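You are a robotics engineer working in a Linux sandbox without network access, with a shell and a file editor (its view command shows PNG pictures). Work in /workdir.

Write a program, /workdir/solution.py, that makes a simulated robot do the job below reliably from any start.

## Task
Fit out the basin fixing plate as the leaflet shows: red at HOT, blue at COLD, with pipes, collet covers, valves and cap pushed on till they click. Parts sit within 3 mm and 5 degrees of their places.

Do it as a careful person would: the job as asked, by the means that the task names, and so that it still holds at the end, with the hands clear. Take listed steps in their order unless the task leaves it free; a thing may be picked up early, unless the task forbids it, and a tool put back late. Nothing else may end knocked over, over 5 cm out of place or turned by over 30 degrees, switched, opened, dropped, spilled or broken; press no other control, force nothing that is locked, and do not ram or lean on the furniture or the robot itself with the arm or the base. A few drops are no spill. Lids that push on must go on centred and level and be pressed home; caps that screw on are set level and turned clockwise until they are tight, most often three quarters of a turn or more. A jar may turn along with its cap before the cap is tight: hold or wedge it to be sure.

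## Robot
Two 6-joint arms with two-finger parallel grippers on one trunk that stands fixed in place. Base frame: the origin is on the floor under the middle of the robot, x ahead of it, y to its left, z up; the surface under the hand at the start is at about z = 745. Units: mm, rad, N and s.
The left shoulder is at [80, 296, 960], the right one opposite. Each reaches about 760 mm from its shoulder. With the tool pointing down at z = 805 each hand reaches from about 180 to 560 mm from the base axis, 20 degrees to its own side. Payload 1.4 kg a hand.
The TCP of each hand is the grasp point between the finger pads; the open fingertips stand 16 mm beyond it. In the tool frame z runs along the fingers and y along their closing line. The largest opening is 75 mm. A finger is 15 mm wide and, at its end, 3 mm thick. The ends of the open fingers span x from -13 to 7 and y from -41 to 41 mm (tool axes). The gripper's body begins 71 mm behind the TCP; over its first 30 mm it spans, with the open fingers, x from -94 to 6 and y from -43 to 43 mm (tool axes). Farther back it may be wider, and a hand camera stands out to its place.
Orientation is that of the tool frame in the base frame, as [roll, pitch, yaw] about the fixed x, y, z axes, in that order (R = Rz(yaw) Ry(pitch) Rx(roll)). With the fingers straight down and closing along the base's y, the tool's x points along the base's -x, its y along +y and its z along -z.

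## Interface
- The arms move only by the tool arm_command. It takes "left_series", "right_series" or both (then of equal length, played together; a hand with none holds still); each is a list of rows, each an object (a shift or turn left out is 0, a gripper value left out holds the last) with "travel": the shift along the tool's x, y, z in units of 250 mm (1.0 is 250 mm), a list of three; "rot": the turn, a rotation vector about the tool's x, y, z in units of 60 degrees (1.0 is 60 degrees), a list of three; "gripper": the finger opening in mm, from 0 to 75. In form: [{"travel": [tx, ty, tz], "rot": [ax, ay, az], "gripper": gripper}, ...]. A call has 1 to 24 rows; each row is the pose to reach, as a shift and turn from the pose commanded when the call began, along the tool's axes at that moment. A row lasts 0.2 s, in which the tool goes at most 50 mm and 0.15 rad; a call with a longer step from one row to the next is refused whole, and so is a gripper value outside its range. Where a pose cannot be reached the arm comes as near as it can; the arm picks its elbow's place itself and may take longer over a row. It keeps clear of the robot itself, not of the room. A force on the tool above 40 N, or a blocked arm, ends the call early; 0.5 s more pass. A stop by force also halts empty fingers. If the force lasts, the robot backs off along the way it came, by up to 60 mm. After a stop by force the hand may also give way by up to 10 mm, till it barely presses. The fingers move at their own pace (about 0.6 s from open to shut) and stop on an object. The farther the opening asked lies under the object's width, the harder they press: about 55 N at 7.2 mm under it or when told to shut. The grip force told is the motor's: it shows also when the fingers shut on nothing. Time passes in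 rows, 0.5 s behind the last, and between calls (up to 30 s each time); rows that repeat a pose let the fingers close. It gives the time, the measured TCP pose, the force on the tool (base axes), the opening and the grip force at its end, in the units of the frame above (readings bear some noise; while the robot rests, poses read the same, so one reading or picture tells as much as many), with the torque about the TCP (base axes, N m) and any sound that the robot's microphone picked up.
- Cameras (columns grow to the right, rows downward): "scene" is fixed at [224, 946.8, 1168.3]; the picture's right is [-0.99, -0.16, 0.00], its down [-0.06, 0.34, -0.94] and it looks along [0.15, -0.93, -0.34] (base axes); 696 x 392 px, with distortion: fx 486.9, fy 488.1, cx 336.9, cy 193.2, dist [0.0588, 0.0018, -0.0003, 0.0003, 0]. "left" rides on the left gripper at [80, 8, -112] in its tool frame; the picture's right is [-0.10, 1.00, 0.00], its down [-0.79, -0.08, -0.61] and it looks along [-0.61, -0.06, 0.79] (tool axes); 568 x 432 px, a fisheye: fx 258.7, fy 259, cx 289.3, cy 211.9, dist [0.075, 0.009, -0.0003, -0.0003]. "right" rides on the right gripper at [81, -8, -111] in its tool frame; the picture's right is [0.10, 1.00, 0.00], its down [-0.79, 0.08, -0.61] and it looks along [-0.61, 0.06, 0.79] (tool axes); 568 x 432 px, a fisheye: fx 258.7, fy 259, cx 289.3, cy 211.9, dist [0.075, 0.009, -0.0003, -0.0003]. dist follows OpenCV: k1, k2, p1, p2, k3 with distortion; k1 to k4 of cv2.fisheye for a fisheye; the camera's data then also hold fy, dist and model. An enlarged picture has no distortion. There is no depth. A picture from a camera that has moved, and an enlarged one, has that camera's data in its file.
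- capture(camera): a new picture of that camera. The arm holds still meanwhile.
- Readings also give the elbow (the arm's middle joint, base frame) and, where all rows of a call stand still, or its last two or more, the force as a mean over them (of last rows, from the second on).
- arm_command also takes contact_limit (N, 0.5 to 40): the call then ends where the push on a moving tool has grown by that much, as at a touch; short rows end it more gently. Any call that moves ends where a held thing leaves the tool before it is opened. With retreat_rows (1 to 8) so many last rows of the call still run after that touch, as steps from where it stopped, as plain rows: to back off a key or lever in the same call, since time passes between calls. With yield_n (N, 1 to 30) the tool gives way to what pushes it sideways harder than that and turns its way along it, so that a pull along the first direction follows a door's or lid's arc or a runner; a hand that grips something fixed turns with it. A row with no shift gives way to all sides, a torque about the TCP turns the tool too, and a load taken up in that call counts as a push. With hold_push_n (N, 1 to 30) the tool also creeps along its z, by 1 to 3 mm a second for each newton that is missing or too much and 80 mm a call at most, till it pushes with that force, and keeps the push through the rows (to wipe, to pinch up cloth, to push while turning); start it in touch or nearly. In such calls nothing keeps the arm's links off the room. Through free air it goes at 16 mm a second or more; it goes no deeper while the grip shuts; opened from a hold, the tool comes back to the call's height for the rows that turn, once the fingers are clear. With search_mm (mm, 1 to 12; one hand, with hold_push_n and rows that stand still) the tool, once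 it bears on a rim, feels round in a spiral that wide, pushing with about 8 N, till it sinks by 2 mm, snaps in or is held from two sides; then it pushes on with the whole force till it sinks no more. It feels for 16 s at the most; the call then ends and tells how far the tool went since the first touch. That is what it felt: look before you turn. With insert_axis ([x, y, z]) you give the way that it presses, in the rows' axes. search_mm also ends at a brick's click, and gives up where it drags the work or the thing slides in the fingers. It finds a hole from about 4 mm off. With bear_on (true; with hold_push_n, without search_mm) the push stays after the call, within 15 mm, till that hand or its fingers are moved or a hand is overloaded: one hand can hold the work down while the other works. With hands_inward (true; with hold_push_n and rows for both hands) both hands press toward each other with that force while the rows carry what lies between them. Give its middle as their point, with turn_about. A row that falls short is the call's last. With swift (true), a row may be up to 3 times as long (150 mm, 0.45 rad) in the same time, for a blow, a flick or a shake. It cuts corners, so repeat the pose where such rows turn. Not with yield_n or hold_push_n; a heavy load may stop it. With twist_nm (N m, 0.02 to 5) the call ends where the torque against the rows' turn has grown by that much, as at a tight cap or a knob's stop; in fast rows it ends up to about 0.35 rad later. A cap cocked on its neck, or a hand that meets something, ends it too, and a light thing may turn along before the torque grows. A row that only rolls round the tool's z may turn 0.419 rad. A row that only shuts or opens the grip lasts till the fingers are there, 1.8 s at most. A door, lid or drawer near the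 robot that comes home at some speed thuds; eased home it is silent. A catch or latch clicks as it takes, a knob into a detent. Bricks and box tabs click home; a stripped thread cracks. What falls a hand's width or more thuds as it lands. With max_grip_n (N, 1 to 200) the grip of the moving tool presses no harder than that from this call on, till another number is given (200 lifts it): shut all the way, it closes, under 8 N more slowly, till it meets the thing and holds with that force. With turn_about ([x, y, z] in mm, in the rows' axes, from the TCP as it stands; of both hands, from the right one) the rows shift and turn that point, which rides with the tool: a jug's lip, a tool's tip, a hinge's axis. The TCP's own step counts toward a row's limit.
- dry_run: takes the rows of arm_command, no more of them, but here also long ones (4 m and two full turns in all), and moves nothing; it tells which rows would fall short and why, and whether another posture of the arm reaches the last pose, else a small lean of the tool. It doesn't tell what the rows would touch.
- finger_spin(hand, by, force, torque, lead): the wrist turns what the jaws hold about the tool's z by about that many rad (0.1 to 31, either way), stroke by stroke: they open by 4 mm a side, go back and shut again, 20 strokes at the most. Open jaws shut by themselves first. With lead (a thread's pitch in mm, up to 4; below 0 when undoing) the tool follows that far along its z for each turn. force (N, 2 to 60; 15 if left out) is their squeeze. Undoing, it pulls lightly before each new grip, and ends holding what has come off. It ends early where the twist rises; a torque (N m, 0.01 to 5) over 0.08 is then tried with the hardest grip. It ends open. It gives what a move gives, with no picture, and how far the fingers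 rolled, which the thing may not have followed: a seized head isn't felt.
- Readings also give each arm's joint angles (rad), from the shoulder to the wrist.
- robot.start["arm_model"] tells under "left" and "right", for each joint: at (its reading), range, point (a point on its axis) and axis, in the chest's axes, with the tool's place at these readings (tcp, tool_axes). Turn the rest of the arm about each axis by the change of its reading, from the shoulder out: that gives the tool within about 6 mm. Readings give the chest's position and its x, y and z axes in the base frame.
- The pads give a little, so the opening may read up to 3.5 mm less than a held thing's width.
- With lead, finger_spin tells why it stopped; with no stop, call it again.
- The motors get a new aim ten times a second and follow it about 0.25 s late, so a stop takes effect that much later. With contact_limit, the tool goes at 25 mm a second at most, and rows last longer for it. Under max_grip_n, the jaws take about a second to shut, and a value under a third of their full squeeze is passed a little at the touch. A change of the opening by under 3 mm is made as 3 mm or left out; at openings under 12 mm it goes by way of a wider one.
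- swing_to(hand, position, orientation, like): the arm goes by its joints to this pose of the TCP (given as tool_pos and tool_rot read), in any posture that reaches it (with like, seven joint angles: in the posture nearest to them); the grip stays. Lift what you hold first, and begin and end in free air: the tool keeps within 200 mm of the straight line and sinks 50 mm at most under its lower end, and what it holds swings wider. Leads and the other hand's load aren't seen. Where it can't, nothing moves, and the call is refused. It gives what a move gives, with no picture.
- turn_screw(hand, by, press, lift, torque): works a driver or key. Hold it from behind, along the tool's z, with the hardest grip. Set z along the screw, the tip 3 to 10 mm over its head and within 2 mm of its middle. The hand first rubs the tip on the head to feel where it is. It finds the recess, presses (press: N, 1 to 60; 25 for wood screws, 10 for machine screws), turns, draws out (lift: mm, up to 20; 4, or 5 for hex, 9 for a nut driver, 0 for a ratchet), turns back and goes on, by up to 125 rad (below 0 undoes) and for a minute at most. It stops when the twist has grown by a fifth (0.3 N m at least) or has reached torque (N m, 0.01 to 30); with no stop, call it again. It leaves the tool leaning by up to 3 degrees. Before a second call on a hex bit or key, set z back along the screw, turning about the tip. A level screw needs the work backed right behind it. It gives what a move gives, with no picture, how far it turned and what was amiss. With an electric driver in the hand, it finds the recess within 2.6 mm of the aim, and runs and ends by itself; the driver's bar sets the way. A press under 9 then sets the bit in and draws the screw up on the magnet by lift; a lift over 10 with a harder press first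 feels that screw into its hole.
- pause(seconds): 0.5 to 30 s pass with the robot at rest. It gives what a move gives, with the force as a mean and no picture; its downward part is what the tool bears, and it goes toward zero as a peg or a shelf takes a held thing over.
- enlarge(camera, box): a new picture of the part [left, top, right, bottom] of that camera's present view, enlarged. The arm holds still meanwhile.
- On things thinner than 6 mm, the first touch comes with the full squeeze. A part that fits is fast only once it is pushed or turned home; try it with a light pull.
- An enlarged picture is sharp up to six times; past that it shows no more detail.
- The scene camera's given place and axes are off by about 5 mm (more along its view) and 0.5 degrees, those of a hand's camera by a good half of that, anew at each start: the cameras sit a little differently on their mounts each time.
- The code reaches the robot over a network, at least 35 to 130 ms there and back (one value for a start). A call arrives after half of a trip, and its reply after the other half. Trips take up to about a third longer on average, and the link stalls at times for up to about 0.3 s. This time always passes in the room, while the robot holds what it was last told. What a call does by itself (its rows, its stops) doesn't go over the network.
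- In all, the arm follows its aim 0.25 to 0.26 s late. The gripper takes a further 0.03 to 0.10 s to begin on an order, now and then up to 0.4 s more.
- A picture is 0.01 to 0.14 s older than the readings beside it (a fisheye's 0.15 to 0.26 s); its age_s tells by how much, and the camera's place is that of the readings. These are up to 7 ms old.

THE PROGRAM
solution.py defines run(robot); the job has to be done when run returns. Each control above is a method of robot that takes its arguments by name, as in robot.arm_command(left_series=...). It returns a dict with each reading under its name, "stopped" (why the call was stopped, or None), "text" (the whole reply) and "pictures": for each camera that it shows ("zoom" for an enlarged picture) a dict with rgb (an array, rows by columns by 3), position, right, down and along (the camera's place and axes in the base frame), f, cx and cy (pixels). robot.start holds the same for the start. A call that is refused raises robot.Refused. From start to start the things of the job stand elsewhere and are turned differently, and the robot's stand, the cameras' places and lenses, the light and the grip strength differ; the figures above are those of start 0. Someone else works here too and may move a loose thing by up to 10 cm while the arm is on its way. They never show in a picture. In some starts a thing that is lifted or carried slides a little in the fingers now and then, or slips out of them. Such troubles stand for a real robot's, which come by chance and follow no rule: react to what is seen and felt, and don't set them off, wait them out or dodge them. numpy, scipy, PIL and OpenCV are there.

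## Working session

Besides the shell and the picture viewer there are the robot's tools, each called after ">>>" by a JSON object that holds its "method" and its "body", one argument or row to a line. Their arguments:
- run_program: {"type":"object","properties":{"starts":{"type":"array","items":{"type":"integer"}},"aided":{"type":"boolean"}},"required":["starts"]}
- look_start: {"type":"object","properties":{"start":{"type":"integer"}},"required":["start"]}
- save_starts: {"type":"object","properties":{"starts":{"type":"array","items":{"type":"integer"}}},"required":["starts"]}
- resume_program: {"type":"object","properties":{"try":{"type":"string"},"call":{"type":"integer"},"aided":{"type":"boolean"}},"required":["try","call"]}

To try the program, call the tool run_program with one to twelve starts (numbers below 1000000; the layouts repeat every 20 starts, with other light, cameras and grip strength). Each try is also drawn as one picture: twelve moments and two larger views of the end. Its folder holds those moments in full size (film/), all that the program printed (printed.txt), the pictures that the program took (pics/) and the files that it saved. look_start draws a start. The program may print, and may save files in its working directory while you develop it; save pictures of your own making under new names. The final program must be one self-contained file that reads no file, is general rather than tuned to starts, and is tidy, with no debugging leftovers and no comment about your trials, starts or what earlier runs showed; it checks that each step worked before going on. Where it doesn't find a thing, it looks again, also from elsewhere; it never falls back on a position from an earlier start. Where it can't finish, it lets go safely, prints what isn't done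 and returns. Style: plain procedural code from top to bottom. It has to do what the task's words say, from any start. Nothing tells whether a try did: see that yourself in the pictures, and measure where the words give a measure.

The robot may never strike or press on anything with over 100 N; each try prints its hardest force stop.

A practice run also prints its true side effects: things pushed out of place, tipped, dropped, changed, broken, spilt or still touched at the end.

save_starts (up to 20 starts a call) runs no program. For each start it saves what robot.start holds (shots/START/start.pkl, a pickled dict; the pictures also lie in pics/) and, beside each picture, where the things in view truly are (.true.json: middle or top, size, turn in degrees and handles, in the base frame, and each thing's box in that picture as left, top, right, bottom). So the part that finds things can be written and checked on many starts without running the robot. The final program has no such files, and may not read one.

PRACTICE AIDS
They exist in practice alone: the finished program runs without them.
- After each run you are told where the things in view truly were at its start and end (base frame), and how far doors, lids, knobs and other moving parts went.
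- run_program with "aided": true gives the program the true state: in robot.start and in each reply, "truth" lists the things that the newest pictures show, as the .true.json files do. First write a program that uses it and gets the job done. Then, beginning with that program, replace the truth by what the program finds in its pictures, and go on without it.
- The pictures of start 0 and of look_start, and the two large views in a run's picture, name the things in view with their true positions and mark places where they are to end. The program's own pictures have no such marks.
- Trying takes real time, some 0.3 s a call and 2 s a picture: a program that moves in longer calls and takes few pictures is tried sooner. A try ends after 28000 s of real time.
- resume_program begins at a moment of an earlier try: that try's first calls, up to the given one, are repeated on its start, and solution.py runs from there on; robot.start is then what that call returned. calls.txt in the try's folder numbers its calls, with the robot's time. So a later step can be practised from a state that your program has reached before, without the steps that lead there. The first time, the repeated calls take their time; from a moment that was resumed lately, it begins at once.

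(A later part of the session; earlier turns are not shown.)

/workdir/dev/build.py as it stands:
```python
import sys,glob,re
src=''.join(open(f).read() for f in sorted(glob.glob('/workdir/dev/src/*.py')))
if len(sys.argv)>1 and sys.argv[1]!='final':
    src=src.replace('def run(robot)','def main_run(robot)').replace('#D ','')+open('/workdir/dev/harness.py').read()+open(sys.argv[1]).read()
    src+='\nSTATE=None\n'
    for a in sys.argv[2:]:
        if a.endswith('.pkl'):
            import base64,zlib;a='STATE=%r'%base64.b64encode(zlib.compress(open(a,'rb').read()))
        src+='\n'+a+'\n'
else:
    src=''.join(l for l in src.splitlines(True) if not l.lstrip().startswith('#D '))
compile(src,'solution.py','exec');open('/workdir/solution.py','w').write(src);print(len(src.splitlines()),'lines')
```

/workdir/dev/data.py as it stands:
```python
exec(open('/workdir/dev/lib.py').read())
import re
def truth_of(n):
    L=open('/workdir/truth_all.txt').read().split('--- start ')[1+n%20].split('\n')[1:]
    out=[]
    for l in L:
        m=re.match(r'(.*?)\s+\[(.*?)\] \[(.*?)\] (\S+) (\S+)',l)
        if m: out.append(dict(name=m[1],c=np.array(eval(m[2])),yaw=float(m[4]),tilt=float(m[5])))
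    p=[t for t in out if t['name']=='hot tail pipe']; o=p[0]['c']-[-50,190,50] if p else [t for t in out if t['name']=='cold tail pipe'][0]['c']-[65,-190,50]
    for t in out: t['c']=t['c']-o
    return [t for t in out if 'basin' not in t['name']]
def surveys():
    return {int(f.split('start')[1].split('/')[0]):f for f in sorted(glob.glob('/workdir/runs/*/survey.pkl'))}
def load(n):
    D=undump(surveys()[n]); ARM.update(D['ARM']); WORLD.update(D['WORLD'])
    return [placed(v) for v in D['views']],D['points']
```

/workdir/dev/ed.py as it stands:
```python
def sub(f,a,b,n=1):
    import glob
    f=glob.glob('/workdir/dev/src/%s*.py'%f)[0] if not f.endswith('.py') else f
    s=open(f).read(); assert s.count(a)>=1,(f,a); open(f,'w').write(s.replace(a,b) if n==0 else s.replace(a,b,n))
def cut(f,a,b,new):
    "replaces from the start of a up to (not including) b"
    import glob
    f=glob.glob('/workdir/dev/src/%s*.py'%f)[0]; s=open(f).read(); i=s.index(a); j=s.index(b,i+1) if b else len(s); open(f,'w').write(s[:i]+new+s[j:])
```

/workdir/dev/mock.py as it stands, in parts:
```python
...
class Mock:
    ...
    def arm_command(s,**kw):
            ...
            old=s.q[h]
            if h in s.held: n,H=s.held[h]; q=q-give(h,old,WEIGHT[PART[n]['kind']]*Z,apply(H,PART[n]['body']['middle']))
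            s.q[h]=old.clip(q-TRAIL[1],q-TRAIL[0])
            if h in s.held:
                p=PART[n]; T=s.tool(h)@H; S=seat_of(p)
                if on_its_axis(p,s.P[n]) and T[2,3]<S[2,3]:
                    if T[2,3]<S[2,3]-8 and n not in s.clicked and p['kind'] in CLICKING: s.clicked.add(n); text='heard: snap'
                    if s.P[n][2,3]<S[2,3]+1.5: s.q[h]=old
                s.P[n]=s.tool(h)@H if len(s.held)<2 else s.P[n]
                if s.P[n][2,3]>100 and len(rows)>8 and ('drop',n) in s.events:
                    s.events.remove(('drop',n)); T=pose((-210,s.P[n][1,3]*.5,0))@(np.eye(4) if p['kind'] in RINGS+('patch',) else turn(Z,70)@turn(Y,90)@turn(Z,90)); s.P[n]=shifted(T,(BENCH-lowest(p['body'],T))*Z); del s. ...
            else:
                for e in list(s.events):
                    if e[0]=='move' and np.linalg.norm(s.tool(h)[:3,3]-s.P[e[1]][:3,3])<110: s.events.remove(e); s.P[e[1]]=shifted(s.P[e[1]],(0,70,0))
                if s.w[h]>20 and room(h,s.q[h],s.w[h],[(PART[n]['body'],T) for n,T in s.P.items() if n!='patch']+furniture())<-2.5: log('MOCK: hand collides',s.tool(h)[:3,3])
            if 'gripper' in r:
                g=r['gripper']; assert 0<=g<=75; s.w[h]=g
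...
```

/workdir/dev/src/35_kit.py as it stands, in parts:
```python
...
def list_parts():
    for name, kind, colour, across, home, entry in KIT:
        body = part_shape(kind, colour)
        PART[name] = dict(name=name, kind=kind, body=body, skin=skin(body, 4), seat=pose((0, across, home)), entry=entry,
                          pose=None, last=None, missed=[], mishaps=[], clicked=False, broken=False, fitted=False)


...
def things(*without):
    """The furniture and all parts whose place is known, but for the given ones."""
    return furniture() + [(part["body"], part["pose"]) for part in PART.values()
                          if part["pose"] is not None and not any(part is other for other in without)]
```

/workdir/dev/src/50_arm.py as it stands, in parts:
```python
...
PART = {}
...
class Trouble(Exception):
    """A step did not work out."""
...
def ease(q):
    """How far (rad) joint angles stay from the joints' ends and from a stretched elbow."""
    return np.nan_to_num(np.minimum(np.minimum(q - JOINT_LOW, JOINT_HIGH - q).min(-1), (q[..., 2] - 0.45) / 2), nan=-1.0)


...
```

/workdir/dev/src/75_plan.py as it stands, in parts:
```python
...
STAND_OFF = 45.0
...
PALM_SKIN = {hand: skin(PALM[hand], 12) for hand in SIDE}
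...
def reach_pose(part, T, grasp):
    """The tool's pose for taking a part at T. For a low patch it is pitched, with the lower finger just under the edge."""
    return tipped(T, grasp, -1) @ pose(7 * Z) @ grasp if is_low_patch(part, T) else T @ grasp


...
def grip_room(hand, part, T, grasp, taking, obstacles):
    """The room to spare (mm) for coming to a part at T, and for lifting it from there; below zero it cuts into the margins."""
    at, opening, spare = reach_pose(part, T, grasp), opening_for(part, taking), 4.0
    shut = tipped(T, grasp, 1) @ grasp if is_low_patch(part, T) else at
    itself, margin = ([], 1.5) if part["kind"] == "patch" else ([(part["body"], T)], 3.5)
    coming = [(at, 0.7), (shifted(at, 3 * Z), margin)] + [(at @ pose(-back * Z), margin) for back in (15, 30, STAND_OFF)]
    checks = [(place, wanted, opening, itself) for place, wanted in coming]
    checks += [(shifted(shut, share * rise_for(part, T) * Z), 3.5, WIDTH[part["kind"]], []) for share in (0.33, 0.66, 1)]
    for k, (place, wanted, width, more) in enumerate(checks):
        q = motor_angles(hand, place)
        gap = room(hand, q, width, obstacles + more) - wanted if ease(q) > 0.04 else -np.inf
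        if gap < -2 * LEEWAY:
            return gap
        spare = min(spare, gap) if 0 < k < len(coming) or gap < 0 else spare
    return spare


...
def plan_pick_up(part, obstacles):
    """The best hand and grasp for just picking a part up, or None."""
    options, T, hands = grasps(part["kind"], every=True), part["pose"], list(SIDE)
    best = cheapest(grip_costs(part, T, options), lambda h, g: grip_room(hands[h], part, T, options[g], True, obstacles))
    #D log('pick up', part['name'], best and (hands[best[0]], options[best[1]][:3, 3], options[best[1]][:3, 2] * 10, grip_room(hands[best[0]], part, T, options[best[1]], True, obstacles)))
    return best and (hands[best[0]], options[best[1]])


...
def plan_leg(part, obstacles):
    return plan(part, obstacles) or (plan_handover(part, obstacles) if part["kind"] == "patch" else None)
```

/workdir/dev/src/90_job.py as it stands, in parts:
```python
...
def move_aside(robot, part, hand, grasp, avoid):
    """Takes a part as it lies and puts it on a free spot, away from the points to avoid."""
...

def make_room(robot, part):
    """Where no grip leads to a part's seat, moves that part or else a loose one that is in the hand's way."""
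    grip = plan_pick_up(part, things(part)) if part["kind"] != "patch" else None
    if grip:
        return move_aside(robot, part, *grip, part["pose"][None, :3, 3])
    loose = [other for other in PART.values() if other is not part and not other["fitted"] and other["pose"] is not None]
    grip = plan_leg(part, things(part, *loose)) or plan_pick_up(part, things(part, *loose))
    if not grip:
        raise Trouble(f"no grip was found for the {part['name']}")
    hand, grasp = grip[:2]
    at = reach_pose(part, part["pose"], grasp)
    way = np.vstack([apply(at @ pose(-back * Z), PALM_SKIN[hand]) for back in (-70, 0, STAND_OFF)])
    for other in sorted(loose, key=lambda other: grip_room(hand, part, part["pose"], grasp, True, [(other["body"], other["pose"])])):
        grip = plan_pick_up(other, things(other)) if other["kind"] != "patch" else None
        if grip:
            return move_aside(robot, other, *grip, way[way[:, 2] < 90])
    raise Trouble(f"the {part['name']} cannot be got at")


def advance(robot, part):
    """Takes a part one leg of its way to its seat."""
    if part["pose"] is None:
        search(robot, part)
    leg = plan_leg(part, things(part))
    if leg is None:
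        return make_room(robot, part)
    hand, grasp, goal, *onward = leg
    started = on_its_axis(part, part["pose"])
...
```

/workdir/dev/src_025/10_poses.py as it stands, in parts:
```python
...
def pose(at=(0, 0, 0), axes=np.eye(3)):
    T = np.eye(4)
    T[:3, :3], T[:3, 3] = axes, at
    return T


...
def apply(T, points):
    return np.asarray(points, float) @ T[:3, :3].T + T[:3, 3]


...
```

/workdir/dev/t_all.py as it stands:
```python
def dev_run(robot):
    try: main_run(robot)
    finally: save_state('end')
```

```bash
cd /workdir && cat > /tmp/e3.py <<'EOF'
exec(open('/workdir/dev/ed.py').read())
sub('35','''                          pose=None, last=None, missed=[], mishaps=[], clicked''','''                          pose=None, last=None, missed=[], mishaps=[], margin_cut=0, clicked''')
sub('75','''- wanted if ease(q) > 0.04 else -np.inf
        if gap''','''- wanted + part["margin_cut"] if ease(q) > 0.04 else -np.inf
        if gap''')
cut('90','def make_room','def advance','''def make_room(robot, part):
    """Where no grip leads to a part's seat, moves that part or else a loose one that is in the hand's way.

    If neither can be done, the next try makes do with smaller margins round the hand.
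    """
    grip = plan_pick_up(part, things(part)) if part["kind"] != "patch" else None
    if grip:
        return move_aside(robot, part, *grip, part["pose"][None, :3, 3])
    loose = [other for other in PART.values()
             if other is not part and other["kind"] != "patch" and not other["fitted"] and other["pose"] is not None]
    grip = plan_leg(part, things(part, *loose)) or plan_pick_up(part, things(part, *loose))
    if grip:
        hand, grasp = grip[:2]
        at = reach_pose(part, part["pose"], grasp)
        way = np.vstack([apply(at @ pose(-back * Z), PALM_SKIN[hand]) for back in (-70, 0, STAND_OFF)])
        spares = [grip_room(hand, part, part["pose"], grasp, True, [(other["body"], other["pose"])]) for other in loose]
        for other in [loose[k] for k in np.argsort(spares) if spares[k] < 0]:
            grip = plan_pick_up(other, things(other))
            if grip:
                return move_aside(robot, other, *grip, way[way[:, 2] < 90])
    part["margin_cut"] = min(part["margin_cut"] + 1, 3)
    raise Trouble(f"no grip was found for the {part['name']}")


''')
EOF
python3 /tmp/e3.py; grep -l "slipped" runs/*/log.txt; sed -i 's/^                s.P\[n\]=s.tool(h)@H if len(s.held)<2 else s.P\[n\]/                if on_its_axis(p,s.P[n]) and (s.tool(h)@H)[2,3]<S[2,3]-1: s.q[h]=old+(s.q[h]-old)*np.clip((s.P[n][2,3]-S[2,3])\/(s.P[n][2,3]-(s.tool(h)@H)[2,3]),0,1)\n&/' dev/mock.py; (timeout 570 python3 dev/mock.py 0 > /tmp/mock0.txt 2>&1 & timeout 570 python3 dev/mock.py 21 "drop:red valve" "drop:blue pipe" > /tmp/mock21.txt 2>&1; wait); cat /tmp/mock0.txt /tmp/mock21.txt;  grep -h "PRINT\|MOCK" /tmp/mock/log_0.txt /tmp/mock/log_21.txt | cut -c1-120 | head -20
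```

```text
runs/023_start52/log.txt
/workdir/dev/mock.py:34: RuntimeWarning: divide by zero encountered in scalar divide
  if on_its_axis(p,s.P[n]) and (s.tool(h)@H)[2,3]<S[2,3]-1: s.q[h]=old+(s.q[h]-old)*np.clip((s.P[n][2,3]-S[2,3])/(s.P[n][2,3]-(s.tool(h)@H)[2,3]),0,1)
0 done [] calls 379 212s
/workdir/dev/mock.py:34: RuntimeWarning: divide by zero encountered in scalar divide
  if on_its_axis(p,s.P[n]) and (s.tool(h)@H)[2,3]<S[2,3]-1: s.q[h]=old+(s.q[h]-old)*np.clip((s.P[n][2,3]-S[2,3])/(s.P[n][2,3]-(s.tool(h)@H)[2,3]),0,1)
21 done [] calls 374 193s
[379 776s] PRINT 0 done [] calls 379 212s
[28 58s] PRINT Trying again: the blue pipe slipped out of the fingers.
[283 578s] PRINT Trying again: the red valve slipped out of the fingers.
[374 767s] PRINT 21 done [] calls 374 193s
```

```bash
cd /workdir && python3 dev/build.py dev/t_all.py; du -sh runs
```

```text
2266 lines
1.4G	runs
```

>>> {"method": "run_program", "body": {
  "starts": [75,76,78,79,80,81,85,94,97,108,90,106]
}}

```text
start 75: the program ran to its end; ended at 1142 s after 476 calls; force stops 0; side effects: none; picture: runs/026_start75/film.png
truly, at the start (base frame, mm): chrome pipe rose middle [514.0, 220.0, 763.0], turned -138.0 degrees; chrome pipe rose middle [345.0, -94.0, 757.0], turned 172.0 degrees; moisture board patch middle [590.0, 260.0, 779.0], turned -90.0 degrees; waste pipe collar middle [496.0, -449.0, 762.0], turned -91.0 degrees; hot tail pipe middle [480.0, 160.0, 807.0], turned -90.0 degrees; hot collet cover middle [300.0, -277.0, 750.0], turned -115.0 degrees; hot stop valve middle [321.0, 250.0, 759.0], turned 163.0 degrees; cold tail pipe middle [595.0, -220.0, 807.0], turned -90.0 degrees; cold collet cover middle [341.0, 200.0, 750.0], turned -87.0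 degrees; cold stop valve middle [484.0, -365.0, 788.0], turned -90.0 degrees; waste tail pipe middle [580.0, -295.0, 802.0], turned -90.0 degrees; waste test cap middle [609.0, -406.0, 767.0], turned -123.0 degrees; basin fixing plate middle [530.0, -30.0, 798.0], turned -90.0 degrees; basin tails board middle [510.0, -30.0, 762.0], turned -90.0 degrees
truly, at the end (base frame, mm): chrome pipe rose middle [530.0, 40.0, 839.0], turned -154.0 degrees; chrome pipe rose middle [530.0, -101.0, 839.0], turned 75.0 degrees; moisture board patch middle [529.0, -30.0, 827.0], turned 90.0 degrees; waste pipe collar middle [530.0, -30.0, 839.0], turned -71.0 degrees; hot tail pipe middle [529.0, 40.0, 833.0], turned -106.0 degrees; hot collet cover middle [529.0, 40.0, 812.0], turned -153.0 degrees; hot stop valve middle [523.0, 40.0, 892.0], turned -91.0 degrees; cold tail pipe middle [530.0, -100.0, 833.0], turned -62.0 degrees; cold collet cover middle [530.0, -100.0, 812.0], turned -143.0 degrees; cold stop valve middle [524.0, -100.0, 892.0], turned -90.0 degrees; waste tail pipe middle [530.0, -30.0, 828.0], turned -61.0 degrees; waste test cap middle [530.0, -30.0, 864.0], turned -111.0 degrees
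All parts are fitted.

start 76: the program ran to its end; ended at 1479 s after 590 calls; force stops 0; side effects: none; picture: runs/026_start76/film.png
truly, at the start (base frame, mm): chrome pipe rose middle [477.0, 386.0, 763.0], turned 116.0 degrees; chrome pipe rose middle [393.0, 83.0, 763.0], turned 148.0 degrees; moisture board patch middle [590.0, 410.0, 779.0], turned -90.0 degrees; waste pipe collar middle [496.0, -275.0, 762.0], turned 157.0 degrees; hot tail pipe middle [480.0, 310.0, 807.0], turned -90.0 degrees; hot collet cover middle [358.0, -131.0, 756.0], turned -43.0 degrees; hot stop valve middle [339.0, 362.0, 762.0], turned 99.0 degrees; cold tail pipe middle [595.0, -70.0, 807.0], turned -90.0 degrees; cold collet cover middle [415.0, 310.0, 762.0], turned -90.0 degrees; cold stop valve middle [512.0, -206.0, 774.0], turned -28.0 degrees; waste tail pipe middle [567.0, -184.0, 772.0], turned -133.0 degrees; waste test cap middle [596.0, -291.0, 767.0], turned -48.0 degrees; basin fixing plate middle [530.0, 120.0, 798.0], turned -90.0 degrees; basin tails board middle [510.0, 120.0, 762.0], turned -90.0 degrees
truly, at the end (base frame, mm): chrome pipe rose middle [530.0, 189.0, 839.0], turned 97.0 degrees; chrome pipe rose middle [530.0, 50.0, 839.0], turned 147.0 degrees; moisture board patch middle [530.0, 121.0, 827.0], turned 90.0 degrees; waste pipe collar middle [531.0, 120.0, 839.0], turned 148.0 degrees; hot tail pipe middle [530.0, 190.0, 833.0], turned -106.0 degrees; hot stop valve middle [524.0, 190.0, 892.0], turned -90.0 degrees; cold tail pipe middle [530.0, 50.0, 833.0], turned -85.0 degrees; cold stop valve middle [524.0, 50.0, 892.0], turned -90.0 degrees; waste tail pipe middle [530.0, 120.0, 828.0], turned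 -125.0 degrees; waste test cap middle [530.0, 120.0, 864.0], turned -28.0 degrees
All parts are fitted.

start 78: the program ran to its end; ended at 1258 s after 504 calls; force stops 0; side effects: none; picture: runs/026_start78/film.png
truly, at the start (base frame, mm): chrome pipe rose middle [461.0, 464.0, 763.0], turned 149.0 degrees; chrome pipe rose middle [379.0, -5.0, 763.0], turned -43.0 degrees; moisture board patch middle [590.0, 410.0, 779.0], turned -90.0 degrees; waste pipe collar middle [471.0, -83.0, 762.0], turned -103.0 degrees; hot tail pipe middle [480.0, 310.0, 807.0], turned -90.0 degrees; hot collet cover middle [305.0, -138.0, 750.0], turned -29.0 degrees; hot stop valve middle [296.0, 407.0, 759.0], turned -29.0 degrees; cold tail pipe middle [595.0, -70.0, 807.0], turned -90.0 degrees; cold collet cover middle [257.0, 293.0, 750.0], turned 140.0 degrees; cold stop valve middle [484.0, -215.0, 788.0], turned -90.0 degrees; waste tail pipe middle [571.0, -190.0, 773.0], turned -109.0 degrees; waste test cap middle [564.0, -313.0, 767.0], turned -79.0 degrees; basin fixing plate middle [530.0, 120.0, 798.0], turned -90.0 degrees; basin tails board middle [510.0, 120.0, 762.0], turned -90.0 degrees
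truly, at the end (base frame, mm): chrome pipe rose middle [530.0, 49.0, 839.0], turned 104.0 degrees; chrome pipe rose middle [529.0, 189.0, 839.0], turned -10.0 degrees; moisture board patch middle [530.0, 120.0, 827.0], turned 90.0 degrees; waste pipe collar middle [530.0, 119.0, 839.0], turned -91.0 degrees; hot tail pipe middle [530.0, 190.0, 833.0], turned -105.0 degrees; hot collet cover middle [530.0, 190.0, 812.0], turned -7.0 degrees; hot stop valve middle [524.0, 190.0, 892.0], turned -89.0 degrees; cold tail pipe middle [530.0, 50.0, 833.0], turned -88.0 degrees; cold collet cover middle [530.0, 50.0, 812.0], turned -174.0 degrees; cold stop valve middle [524.0, 50.0, 892.0], turned -90.0 degrees; waste tail pipe middle [530.0, 120.0, 828.0], turned -152.0 degrees; waste test cap middle [530.0, 120.0, 864.0], turned -58.0 degrees
All parts are fitted.

start 79: the program ran to its end; ended at 1387 s after 576 calls; force stops 0; side effects: none; picture: runs/026_start79/film.png
truly, at the start (base frame, mm): chrome pipe rose middle [490.0, 465.0, 763.0], turned 9.0 degrees; chrome pipe rose middle [428.0, 46.0, 763.0], turned -59.0 degrees; moisture board patch middle [640.0, 410.0, 779.0], turned -90.0 degrees; waste pipe collar middle [507.0, -78.0, 762.0], turned 169.0 degrees; hot tail pipe middle [530.0, 310.0, 807.0], turned -90.0 degrees; hot collet cover middle [415.0, -199.0, 759.0], turned -134.0 degrees; hot stop valve middle [455.0, 350.0, 771.0], turned 174.0 degrees; cold tail pipe middle [645.0, -70.0, 807.0], turned -90.0 degrees; cold collet cover middle [318.0, 240.0, 750.0], turned -57.0 degrees; cold stop valve middle [519.0, -230.0, 771.0], turned 89.0 degrees; waste tail pipe middle [663.0, -165.0, 773.0], turned 131.0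 degrees; waste test cap middle [620.0, -308.0, 767.0], turned 93.0 degrees
truly, at the end (base frame, mm): chrome pipe rose middle [579.0, 50.0, 839.0], turned -13.0 degrees; chrome pipe rose middle [580.0, 190.0, 839.0], turned -30.0 degrees; moisture board patch middle [579.0, 120.0, 827.0], turned 90.0 degrees; waste pipe collar middle [580.0, 119.0, 839.0], turned -165.0 degrees; hot tail pipe middle [580.0, 190.0, 833.0], turned -95.0 degrees; hot stop valve middle [574.0, 190.0, 892.0], turned -90.0 degrees; cold tail pipe middle [579.0, 50.0, 833.0], turned -78.0 degrees; cold stop valve middle [573.0, 50.0, 892.0], turned -90.0 degrees; waste tail pipe middle [580.0, 120.0, 828.0], turned 151.0 degrees; waste test cap middle [580.0, 120.0, 864.0], turned -143.0 degrees
All parts are fitted.

start 80: the program ran to its end; ended at 1316 s after 545 calls; force stops 0; side effects: none; picture: runs/026_start80/film.png
truly, at the start (base frame, mm): chrome pipe rose middle [493.0, 310.0, 763.0], turned -81.0 degrees; chrome pipe rose middle [408.0, 193.0, 763.0], turned -177.0 degrees; moisture board patch middle [590.0, 360.0, 779.0], turned -90.0 degrees; waste pipe collar middle [441.0, -110.0, 762.0], turned 96.0 degrees; hot tail pipe middle [480.0, 260.0, 807.0], turned -90.0 degrees; hot collet cover middle [461.0, -200.0, 762.0], turned -144.0 degrees; hot stop valve middle [347.0, 352.0, 763.0], turned -94.0 degrees; cold tail pipe middle [595.0, -120.0, 807.0], turned -90.0 degrees; cold collet cover middle [298.0, 201.0, 750.0], turned -66.0 degrees; cold stop valve middle [504.0, -308.0, 771.0], turned -58.0 degrees; waste tail pipe middle [608.0, -161.0, 773.0], turned -116.0 degrees; waste test cap middle [567.0, -249.0, 767.0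], turned 144.0 degrees; basin fixing plate middle [530.0, 70.0, 798.0], turned -90.0 degrees; basin tails board middle [510.0, 70.0, 762.0], turned -90.0 degrees
truly, at the end (base frame, mm): chrome pipe rose middle [530.0, 0.0, 839.0], turned -140.0 degrees; chrome pipe rose middle [529.0, 140.0, 839.0], turned -171.0 degrees; moisture board patch middle [530.0, 71.0, 827.0], turned 90.0 degrees; waste pipe collar middle [529.0, 71.0, 839.0], turned 90.0 degrees; hot tail pipe middle [530.0, 140.0, 833.0], turned -104.0 degrees; hot collet cover middle [530.0, 140.0, 812.0], turned -80.0 degrees; hot stop valve middle [524.0, 140.0, 892.0], turned -90.0 degrees; cold tail pipe middle [530.0, 0.0, 833.0], turned -81.0 degrees; cold collet cover middle [530.0, 0.0, 812.0], turned -90.0 degrees; cold stop valve middle [524.0, 0.0, 892.0], turned -89.0 degrees; waste tail pipe middle [530.0, 70.0, 828.0], turned 149.0 degrees; waste test cap middle [530.0, 70.0, 864.0], turned 115.0 degrees
All parts are fitted.

start 81: the program ran to its end; ended at 1217 s after 504 calls; force stops 0; side effects: none; picture: runs/026_start81/film.png
truly, at the start (base frame, mm): chrome pipe rose middle [512.0, 410.0, 763.0], turned -112.0 degrees; chrome pipe rose middle [305.0, -56.0, 751.0], turned 20.0 degrees; moisture board patch middle [590.0, 360.0, 779.0], turned -90.0 degrees; waste pipe collar middle [504.0, -352.0, 762.0], turned -77.0 degrees; hot tail pipe middle [480.0, 260.0, 807.0], turned -90.0 degrees; hot collet cover middle [286.0, -170.0, 750.0], turned -173.0 degrees; hot stop valve middle [328.0, 361.0, 759.0], turned 82.0 degrees; cold tail pipe middle [595.0, -120.0, 807.0], turned -90.0 degrees; cold collet cover middle [294.0, 114.0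, 750.0], turned 73.0 degrees; cold stop valve middle [472.0, -291.0, 771.0], turned -119.0 degrees; waste tail pipe middle [580.0, -195.0, 802.0], turned -90.0 degrees; waste test cap middle [591.0, -318.0, 767.0], turned -85.0 degrees; basin fixing plate middle [530.0, 70.0, 798.0], turned -90.0 degrees; basin tails board middle [510.0, 70.0, 762.0], turned -90.0 degrees
truly, at the end (base frame, mm): chrome pipe rose middle [530.0, 0.0, 839.0], turned -149.0 degrees; chrome pipe rose middle [530.0, 140.0, 839.0], turned 57.0 degrees; moisture board patch middle [530.0, 70.0, 827.0], turned 90.0 degrees; waste pipe collar middle [531.0, 70.0, 839.0], turned -111.0 degrees; hot tail pipe middle [530.0, 140.0, 833.0], turned -97.0 degrees; hot collet cover middle [530.0, 140.0, 812.0], turned -140.0 degrees; hot stop valve middle [524.0, 140.0, 892.0], turned -90.0 degrees; cold tail pipe middle [530.0, 0.0, 833.0], turned -81.0 degrees; cold collet cover middle [530.0, 0.0, 812.0], turned 36.0 degrees; cold stop valve middle [524.0, 0.0, 892.0], turned -91.0 degrees; waste tail pipe middle [530.0, 70.0, 828.0], turned -66.0 degrees; waste test cap middle [530.0, 70.0, 864.0], turned -86.0 degrees
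All parts are fitted.

start 85: the program ran to its end; ended at 1100 s after 480 calls; force stops 0; side effects: none; picture: runs/026_start85/film.png
truly, at the start (base frame, mm): chrome pipe rose middle [502.0, 301.0, 763.0], turned 2.0 degrees; chrome pipe rose middle [336.0, 15.0, 751.0], turned 62.0 degrees; moisture board patch middle [640.0, 260.0, 779.0], turned -90.0 degrees; waste pipe collar middle [525.0, -215.0, 762.0], turned -104.0 degrees; hot tail pipe middle [530.0, 160.0, 807.0], turned -90.0 degrees; hot collet cover middle [334.0, -335.0, 750.0], turned -57.0 degrees; hot stop valve middle [391.0, 240.0, 759.0], turned -11.0 degrees; cold tail pipe middle [645.0, -220.0, 807.0], turned -90.0 degrees; cold collet cover middle [414.0, 124.0, 758.0], turned 128.0 degrees; cold stop valve middle [532.0, -480.0, 766.0], turned -91.0 degrees; waste tail pipe middle [630.0, -295.0, 802.0], turned -90.0 degrees; waste test cap middle [607.0, -367.0, 767.0], turned 100.0 degrees; basin tails board middle [560.0, -30.0, 762.0], turned -90.0 degrees; basin fixing plate middle [580.0, -30.0, 798.0], turned -90.0 degrees
truly, at the end (base frame, mm): chrome pipe rose middle [580.0, 40.0, 839.0], turned -23.0 degrees; chrome pipe rose middle [580.0, -101.0, 839.0], turned 32.0 degrees; moisture board patch middle [579.0, -31.0, 827.0], turned -90.0 degrees; waste pipe collar middle [580.0, -30.0, 839.0], turned -118.0 degrees; hot tail pipe middle [580.0, 40.0, 833.0], turned -100.0 degrees; hot collet cover middle [580.0, 40.0, 812.0], turned 28.0 degrees; hot stop valve middle [574.0, 40.0, 892.0], turned -90.0 degrees; cold tail pipe middle [579.0, -100.0, 833.0], turned -74.0 degrees; cold collet cover middle [579.0, -100.0, 812.0],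 turned -8.0 degrees; cold stop valve middle [573.0, -100.0, 892.0], turned -90.0 degrees; waste tail pipe middle [580.0, -30.0, 828.0], turned -54.0 degrees; waste test cap middle [580.0, -30.0, 864.0], turned 106.0 degrees
All parts are fitted.

start 94: the program ran to its end; ended at 1425 s after 571 calls; force stops 0; side effects: none; picture: runs/026_start94/film.png
truly, at the start (base frame, mm): chrome pipe rose middle [447.0, 411.0, 763.0], turned -168.0 degrees; chrome pipe rose middle [295.0, -74.0, 751.0], turned 62.0 degrees; moisture board patch middle [590.0, 360.0, 779.0], turned -90.0 degrees; waste pipe collar middle [658.0, -244.0, 760.0], turned -25.0 degrees; hot tail pipe middle [480.0, 260.0, 807.0], turned -90.0 degrees; hot collet cover middle [343.0, -170.0, 750.0], turned -136.0 degrees; hot stop valve middle [310.0, 325.0, 759.0], turned -156.0 degrees; cold tail pipe middle [595.0, -120.0, 807.0], turned -90.0 degrees; cold collet cover middle [274.0, 185.0, 750.0], turned -126.0 degrees; cold stop valve middle [485.0, -344.0, 771.0], turned -143.0 degrees; waste tail pipe middle [613.0, -163.0, 773.0], turned 40.0 degrees; waste test cap middle [562.0, -286.0, 767.0], turned -36.0 degrees; basin fixing plate middle [530.0, 70.0, 798.0], turned -90.0 degrees; basin tails board middle [510.0, 70.0, 762.0], turned -90.0 degrees
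truly, at the end (base frame, mm): chrome pipe rose middle [529.0, 140.0, 839.0], turned 154.0 degrees; chrome pipe rose middle [529.0, -1.0, 839.0], turned 87.0 degrees; moisture board patch middle [529.0, 71.0, 827.0], turned 90.0 degrees; waste pipe collar middle [530.0, 70.0, 839.0], turned 59.0 degrees; hot stop valve middle [523.0, 140.0, 892.0], turned -90.0 degrees; cold tail pipe middle [529.0, 0.0, 833.0], turned -74.0 degrees; cold stop valve middle [523.0, 0.0, 892.0], turned -89.0 degrees; waste tail pipe middle [529.0, 70.0, 828.0], turned -28.0 degrees; waste test cap middle [529.0, 70.0, 864.0], turned -38.0 degrees
All parts are fitted.

start 97: the program ran to its end; ended at 1102 s after 478 calls; force stops 0; side effects: none; picture: runs/026_start97/film.png
truly, at the start (base frame, mm): chrome pipe rose middle [507.0, 312.0, 763.0], turned 140.0 degrees; chrome pipe rose middle [422.0, -110.0, 763.0], turned -81.0 degrees; moisture board patch middle [640.0, 260.0, 779.0], turned -90.0 degrees; waste pipe collar middle [496.0, -233.0, 762.0], turned 0.0 degrees; hot tail pipe middle [530.0, 160.0, 807.0], turned -90.0 degrees; hot collet cover middle [441.0, -303.0, 762.0], turned -4.0 degrees; hot stop valve middle [459.0, 240.0, 788.0], turned -90.0 degrees; cold tail pipe middle [645.0, -220.0, 807.0], turned -90.0 degrees; cold collet cover middle [296.0, 40.0, 750.0], turned -33.0 degrees; cold stop valve middle [534.0, -365.0, 788.0], turned -90.0 degrees; waste tail pipe middle [630.0, -295.0, 802.0], turned -90.0 degrees; waste test cap middle [652.0, -393.0, 767.0], turned -152.0 degrees; basin tails board middle [560.0, -30.0, 762.0], turned -90.0 degrees; basin fixing plate middle [580.0, -30.0, 798.0], turned -90.0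 degrees
truly, at the end (base frame, mm): chrome pipe rose middle [580.0, -100.0, 839.0], turned 49.0 degrees; chrome pipe rose middle [579.0, 40.0, 839.0], turned -66.0 degrees; moisture board patch middle [579.0, -30.0, 827.0], turned 90.0 degrees; waste pipe collar middle [580.0, -31.0, 839.0], turned 15.0 degrees; hot tail pipe middle [579.0, 40.0, 833.0], turned -97.0 degrees; hot collet cover middle [579.0, 40.0, 812.0], turned 29.0 degrees; hot stop valve middle [573.0, 40.0, 892.0], turned -90.0 degrees; cold tail pipe middle [579.0, -100.0, 833.0], turned -60.0 degrees; cold collet cover middle [579.0, -100.0, 812.0], turned -75.0 degrees; cold stop valve middle [573.0, -100.0, 892.0], turned -89.0 degrees; waste tail pipe middle [579.0, -30.0, 828.0], turned -57.0 degrees; waste test cap middle [579.0, -30.0, 864.0], turned -145.0 degrees
All parts are fitted.

start 108: the program ran to its end; ended at 1328 s after 547 calls; force stops 0; side effects: none; picture: runs/026_start108/film.png
truly, at the start (base frame, mm): chrome pipe rose middle [470.0, 503.0, 763.0], turned -56.0 degrees; chrome pipe rose middle [355.0, -46.0, 758.0], turned 96.0 degrees; moisture board patch middle [590.0, 410.0, 779.0], turned -90.0 degrees; waste pipe collar middle [467.0, -286.0, 762.0], turned 92.0 degrees; hot tail pipe middle [480.0, 310.0, 807.0], turned -90.0 degrees; hot collet cover middle [432.0, -112.0, 762.0], turned 121.0 degrees; hot stop valve middle [403.0, 365.0, 771.0], turned 28.0 degrees; cold tail pipe middle [595.0, -70.0, 807.0], turned -90.0 degrees; cold collet cover middle [281.0, 183.0, 750.0], turned 167.0 degrees; cold stop valve middle [484.0, -215.0, 788.0], turned -90.0 degrees; waste tail pipe middle [550.0, -195.0, 773.0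], turned -153.0 degrees; waste test cap middle [573.0, -300.0, 767.0], turned -150.0 degrees; basin fixing plate middle [530.0, 120.0, 798.0], turned -90.0 degrees; basin tails board middle [510.0, 120.0, 762.0], turned -90.0 degrees
truly, at the end (base frame, mm): chrome pipe rose middle [529.0, 191.0, 839.0], turned -99.0 degrees; chrome pipe rose middle [530.0, 50.0, 839.0], turned -137.0 degrees; moisture board patch middle [529.0, 120.0, 827.0], turned 90.0 degrees; waste pipe collar middle [530.0, 120.0, 839.0], turned 107.0 degrees; hot tail pipe middle [530.0, 190.0, 833.0], turned -114.0 degrees; hot stop valve middle [524.0, 190.0, 892.0], turned -90.0 degrees; cold tail pipe middle [530.0, 50.0, 833.0], turned -83.0 degrees; cold stop valve middle [524.0, 50.0, 892.0], turned -89.0 degrees; waste tail pipe middle [530.0, 120.0, 828.0], turned -111.0 degrees; waste test cap middle [530.0, 120.0, 864.0], turned -144.0 degrees
All parts are fitted.

start 90: the program ran to its end; ended at 1305 s after 560 calls; force stops 0; side effects: none; picture: runs/026_start90/film.png
truly, at the start (base frame, mm): chrome pipe rose middle [452.0, 322.0, 763.0], turned 114.0 degrees; chrome pipe rose middle [254.0, -28.0, 751.0], turned 138.0 degrees; moisture board patch middle [590.0, 260.0, 779.0], turned -90.0 degrees; waste pipe collar middle [564.0, -342.0, 762.0], turned 176.0 degrees; hot tail pipe middle [480.0, 160.0, 807.0], turned -90.0 degrees; hot collet cover middle [316.0, -255.0, 750.0], turned -138.0 degrees; hot stop valve middle [378.0, 266.0, 770.0], turned -141.0 degrees; cold tail pipe middle [595.0, -220.0, 807.0], turned -90.0 degrees; cold collet cover middle [277.0, 69.0, 750.0], turned -112.0 degrees; cold stop valve middle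 [510.0, -399.0, 771.0], turned -43.0 degrees; waste tail pipe middle [557.0, -249.0, 773.0], turned -97.0 degrees; waste test cap middle [596.0, -420.0, 767.0], turned -36.0 degrees; basin fixing plate middle [530.0, -30.0, 798.0], turned -90.0 degrees; basin tails board middle [510.0, -30.0, 762.0], turned -90.0 degrees
truly, at the end (base frame, mm): chrome pipe rose middle [530.0, 39.0, 839.0], turned 85.0 degrees; chrome pipe rose middle [529.0, -100.0, 839.0], turned 87.0 degrees; moisture board patch middle [530.0, -30.0, 827.0], turned -90.0 degrees; waste pipe collar middle [530.0, -30.0, 839.0], turned -170.0 degrees; hot tail pipe middle [530.0, 40.0, 833.0], turned -103.0 degrees; hot stop valve middle [524.0, 40.0, 892.0], turned -90.0 degrees; cold tail pipe middle [530.0, -100.0, 833.0], turned -65.0 degrees; cold stop valve middle [524.0, -100.0, 892.0], turned -88.0 degrees; waste tail pipe middle [530.0, -30.0, 828.0], turned -124.0 degrees; waste test cap middle [530.0, -30.0, 864.0], turned -19.0 degrees
All parts are fitted.

start 106: the program ran to its end; ended at 1315 s after 543 calls; force stops 0; side effects: none; picture: runs/026_start106/film.png
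truly, at the start (base frame, mm): chrome pipe rose middle [524.0, 361.0, 763.0], turned 26.0 degrees; chrome pipe rose middle [447.0, -66.0, 763.0], turned 44.0 degrees; moisture board patch middle [640.0, 310.0, 779.0], turned -90.0 degrees; waste pipe collar middle [549.0, -192.0, 762.0], turned -8.0 degrees; hot tail pipe middle [530.0, 210.0, 807.0], turned -90.0 degrees; hot collet cover middle [458.0, -219.0, 762.0], turned -146.0 degrees; hot stop valve middle [378.0, 249.0, 759.0], turned 169.0 degrees; cold tail pipe middle [645.0, -170.0, 807.0], turned -90.0 degrees; cold collet cover middle [462.0, 174.0, 762.0], turned -93.0 degrees; cold stop valve middle [569.0, -379.0, 771.0], turned -7.0 degrees; waste tail pipe middle [649.0, -213.0, 773.0], turned 60.0 degrees; waste test cap middle [663.0, -306.0, 767.0], turned -170.0 degrees
truly, at the end (base frame, mm): chrome pipe rose middle [579.0, -51.0, 839.0], turned 6.0 degrees; chrome pipe rose middle [580.0, 90.0, 839.0], turned 79.0 degrees; moisture board patch middle [579.0, 21.0, 827.0], turned -90.0 degrees; waste pipe collar middle [580.0, 21.0, 839.0], turned -2.0 degrees; hot tail pipe middle [579.0, 90.0, 833.0], turned -100.0 degrees; hot collet cover middle [579.0, 90.0, 812.0], turned -72.0 degrees; hot stop valve middle [573.0, 90.0, 892.0], turned -90.0 degrees; cold tail pipe middle [579.0, -50.0, 833.0], turned -78.0 degrees; cold collet cover middle [579.0, -50.0, 812.0], turned -128.0 degrees; cold stop valve middle [573.0, -50.0, 892.0], turned -90.0 degrees; waste tail pipe middle [579.0, 20.0, 828.0], turned -179.0 degrees; waste test cap middle [579.0, 20.0, 864.0], turned -173.0 degrees
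All parts are fitted.
```

```bash
cd /workdir && python3 dev/sm.py 026 | cut -c1-220 | head -120
```

```text
-- 75 repi@49: l23t!h | blpi@83: r23t!h | recoco@109: r38t!h | blcoco@140: l8> r23t!h | wapi@191: r30t!h | pa@219: Htth | horo@281: l30th | coro@307: r-22th | co@337: r30th | reva@367: l68> l30t!h | blva@419: r30t!h | ca
-- 76 repi@49: l15t!h | blpi@81: r38t!h | recoco@111: l23S l15t!h | blcoco@167: l23t!h | wapi@202: r98> r45t!h | pa@248: Htth | horo@303: l15th | coro@344: l30th | co@364: r45th | reva@449:SS l-60> l-60> l23t!h | blva@49
-- 78 repi@49: l15t!h | blpi@78: r38t!h | recoco@106: l15t!h | blcoco@147: l23t!h | wapi@177: r112>S r105> r45t!h | pa@234: Htth | horo@311: l15th | coro@336: l30th | co@361: l30th | reva@388: l-45> l23t!h | blva@430: r3
-- 79 repi@49: l30t!h | blpi@85: r45t!h | recoco@113: l30t!h | blcoco@149: l38t!h | wapi@188: r-38> l30t!h | pa@239: Htth | horo@301: l30th | coro@323: l38<333 the fingers missed the cold rose.>S l38th | co@366: l38th | 
-- 80 repi@49: l23t!h | blpi@86: r30t!h | recoco@116: l45t!h | blcoco@146: r30t!h | wapi@180: r120> r45 r45t!h | pa@238: Htth | horo@310: l23th | coro@337: l38th | co@367: r45th | reva@399: l-90> l-90> l-38> l-38> l23t!h
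-- 81 repi@50: l23t!h | blpi@76: r30ttt!h | recoco@135: l23t!h | blcoco@164: r30t!h | wapi@196: r38t!h | pa@230: Htth | horo@289: l23th | coro@327: l38th | co@351: r45th | reva@375: l68> l23t!h | blva@433: r-38t!h | ca@4
-- 85 repi@49: l30t!h | blpi@77: r38t!h | recoco@108: r45t!h | blcoco@142: r30 r30t!h | wapi@173: r38t!h | pa@202: l90tth | horo@252: l38th | coro@283: r38th | co@314: r45th | reva@343: r-38> l38t!h | blva@390: r-30> r38
-- 90 repi@50: l23t!h | blpi@86: r23t!h | recoco@124: r30t!h | blcoco@162: r15t!h | wapi@205: r98> r45t!h | pa@247: l90tth | horo@292: l30th | coro@320: r23th | co@356: r30th | reva@395:<386 no grip was found for the red
-- 94 repi@50: l23t!h | blpi@81: r30t!h | recoco@117: l23t!h | blcoco@150: r30S r30S l-22t!h | wapi@217: r-38> l23t!h | pa@272: Htth | horo@331: l23th | coro@362: l30th | co@422:S l23th | reva@452: l52> l23t!h | blva@507
-- 97 repi@49: l30t!h | blpi@80: r38t!h | recoco@113: r45t!h | blcoco@143: r30t!h | wapi@177: r38t!h | pa@210: Htth | horo@284: l38th | coro@310: l8> r38th | co@360: r45th | reva@387: l38t!h | blva@424: r38t!h | ca@450: 
-- 106 repi@49: l30t!h | blpi@79: r38t!h | recoco@114: l45t!h | blcoco@150: r38t!h | wapi@222:S l68> l38t!h | pa@263: l90tt{299 left OOR: row 1 (row 1: the arm can't }h | horo@303: l38th | coro@334: l45th | co@363: r45th
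-- 108 repi@49: l15tt!h | blpi@95: r38t!h | recoco@133: l30t!h | blcoco@167: l23t!h | wapi@201: r68> l23t!h | pa@251: Htth | horo@315: l15th | coro@344: l23th | co@373: r45th | reva@406: l68>{415 stopped in row 6 (left h
```

```bash
cd /workdir && cat dev/build.py && python3 dev/build.py final && wc solution.py && wc dev/src/*
```

```text
import sys,glob,re
src=''.join(open(f).read() for f in sorted(glob.glob('/workdir/dev/src/*.py')))
if len(sys.argv)>1 and sys.argv[1]!='final':
    src=src.replace('def run(robot)','def main_run(robot)').replace('#D ','')+open('/workdir/dev/harness.py').read()+open(sys.argv[1]).read()
    src+='\nSTATE=None\n'
    for a in sys.argv[2:]:
        if a.endswith('.pkl'):
            import base64,zlib;a='STATE=%r'%base64.b64encode(zlib.compress(open(a,'rb').read()))
        src+='\n'+a+'\n'
else:
    src=''.join(l for l in src.splitlines(True) if not l.lstrip().startswith('#D '))
compile(src,'solution.py','exec');open('/workdir/solution.py','w').write(src);print(len(src.splitlines()),'lines')
2157 lines
  2157  14272 108202 solution.py
    11     45    359 dev/src/00_head.py
    75    241   1984 dev/src/10_poses.py
   120    789   6272 dev/src/20_mesh.py
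   117    809   5768 dev/src/30_models.py
    57    372   2917 dev/src/35_kit.py
   138    854   7044 dev/src/40_fit.py
   332   2066  15946 dev/src/50_arm.py
   119    786   6671 dev/src/55_calibrate.py
   120    824   6233 dev/src/60_find.py
   197   1528  11350 dev/src/65_parts.py
    60    425   3295 dev/src/70_survey.py
   334   2716  18820 dev/src/75_plan.py
   398   2736  21042 dev/src/80_skills.py
   122    550   4882 dev/src/90_job.py
  2200  14741 112583 total
```

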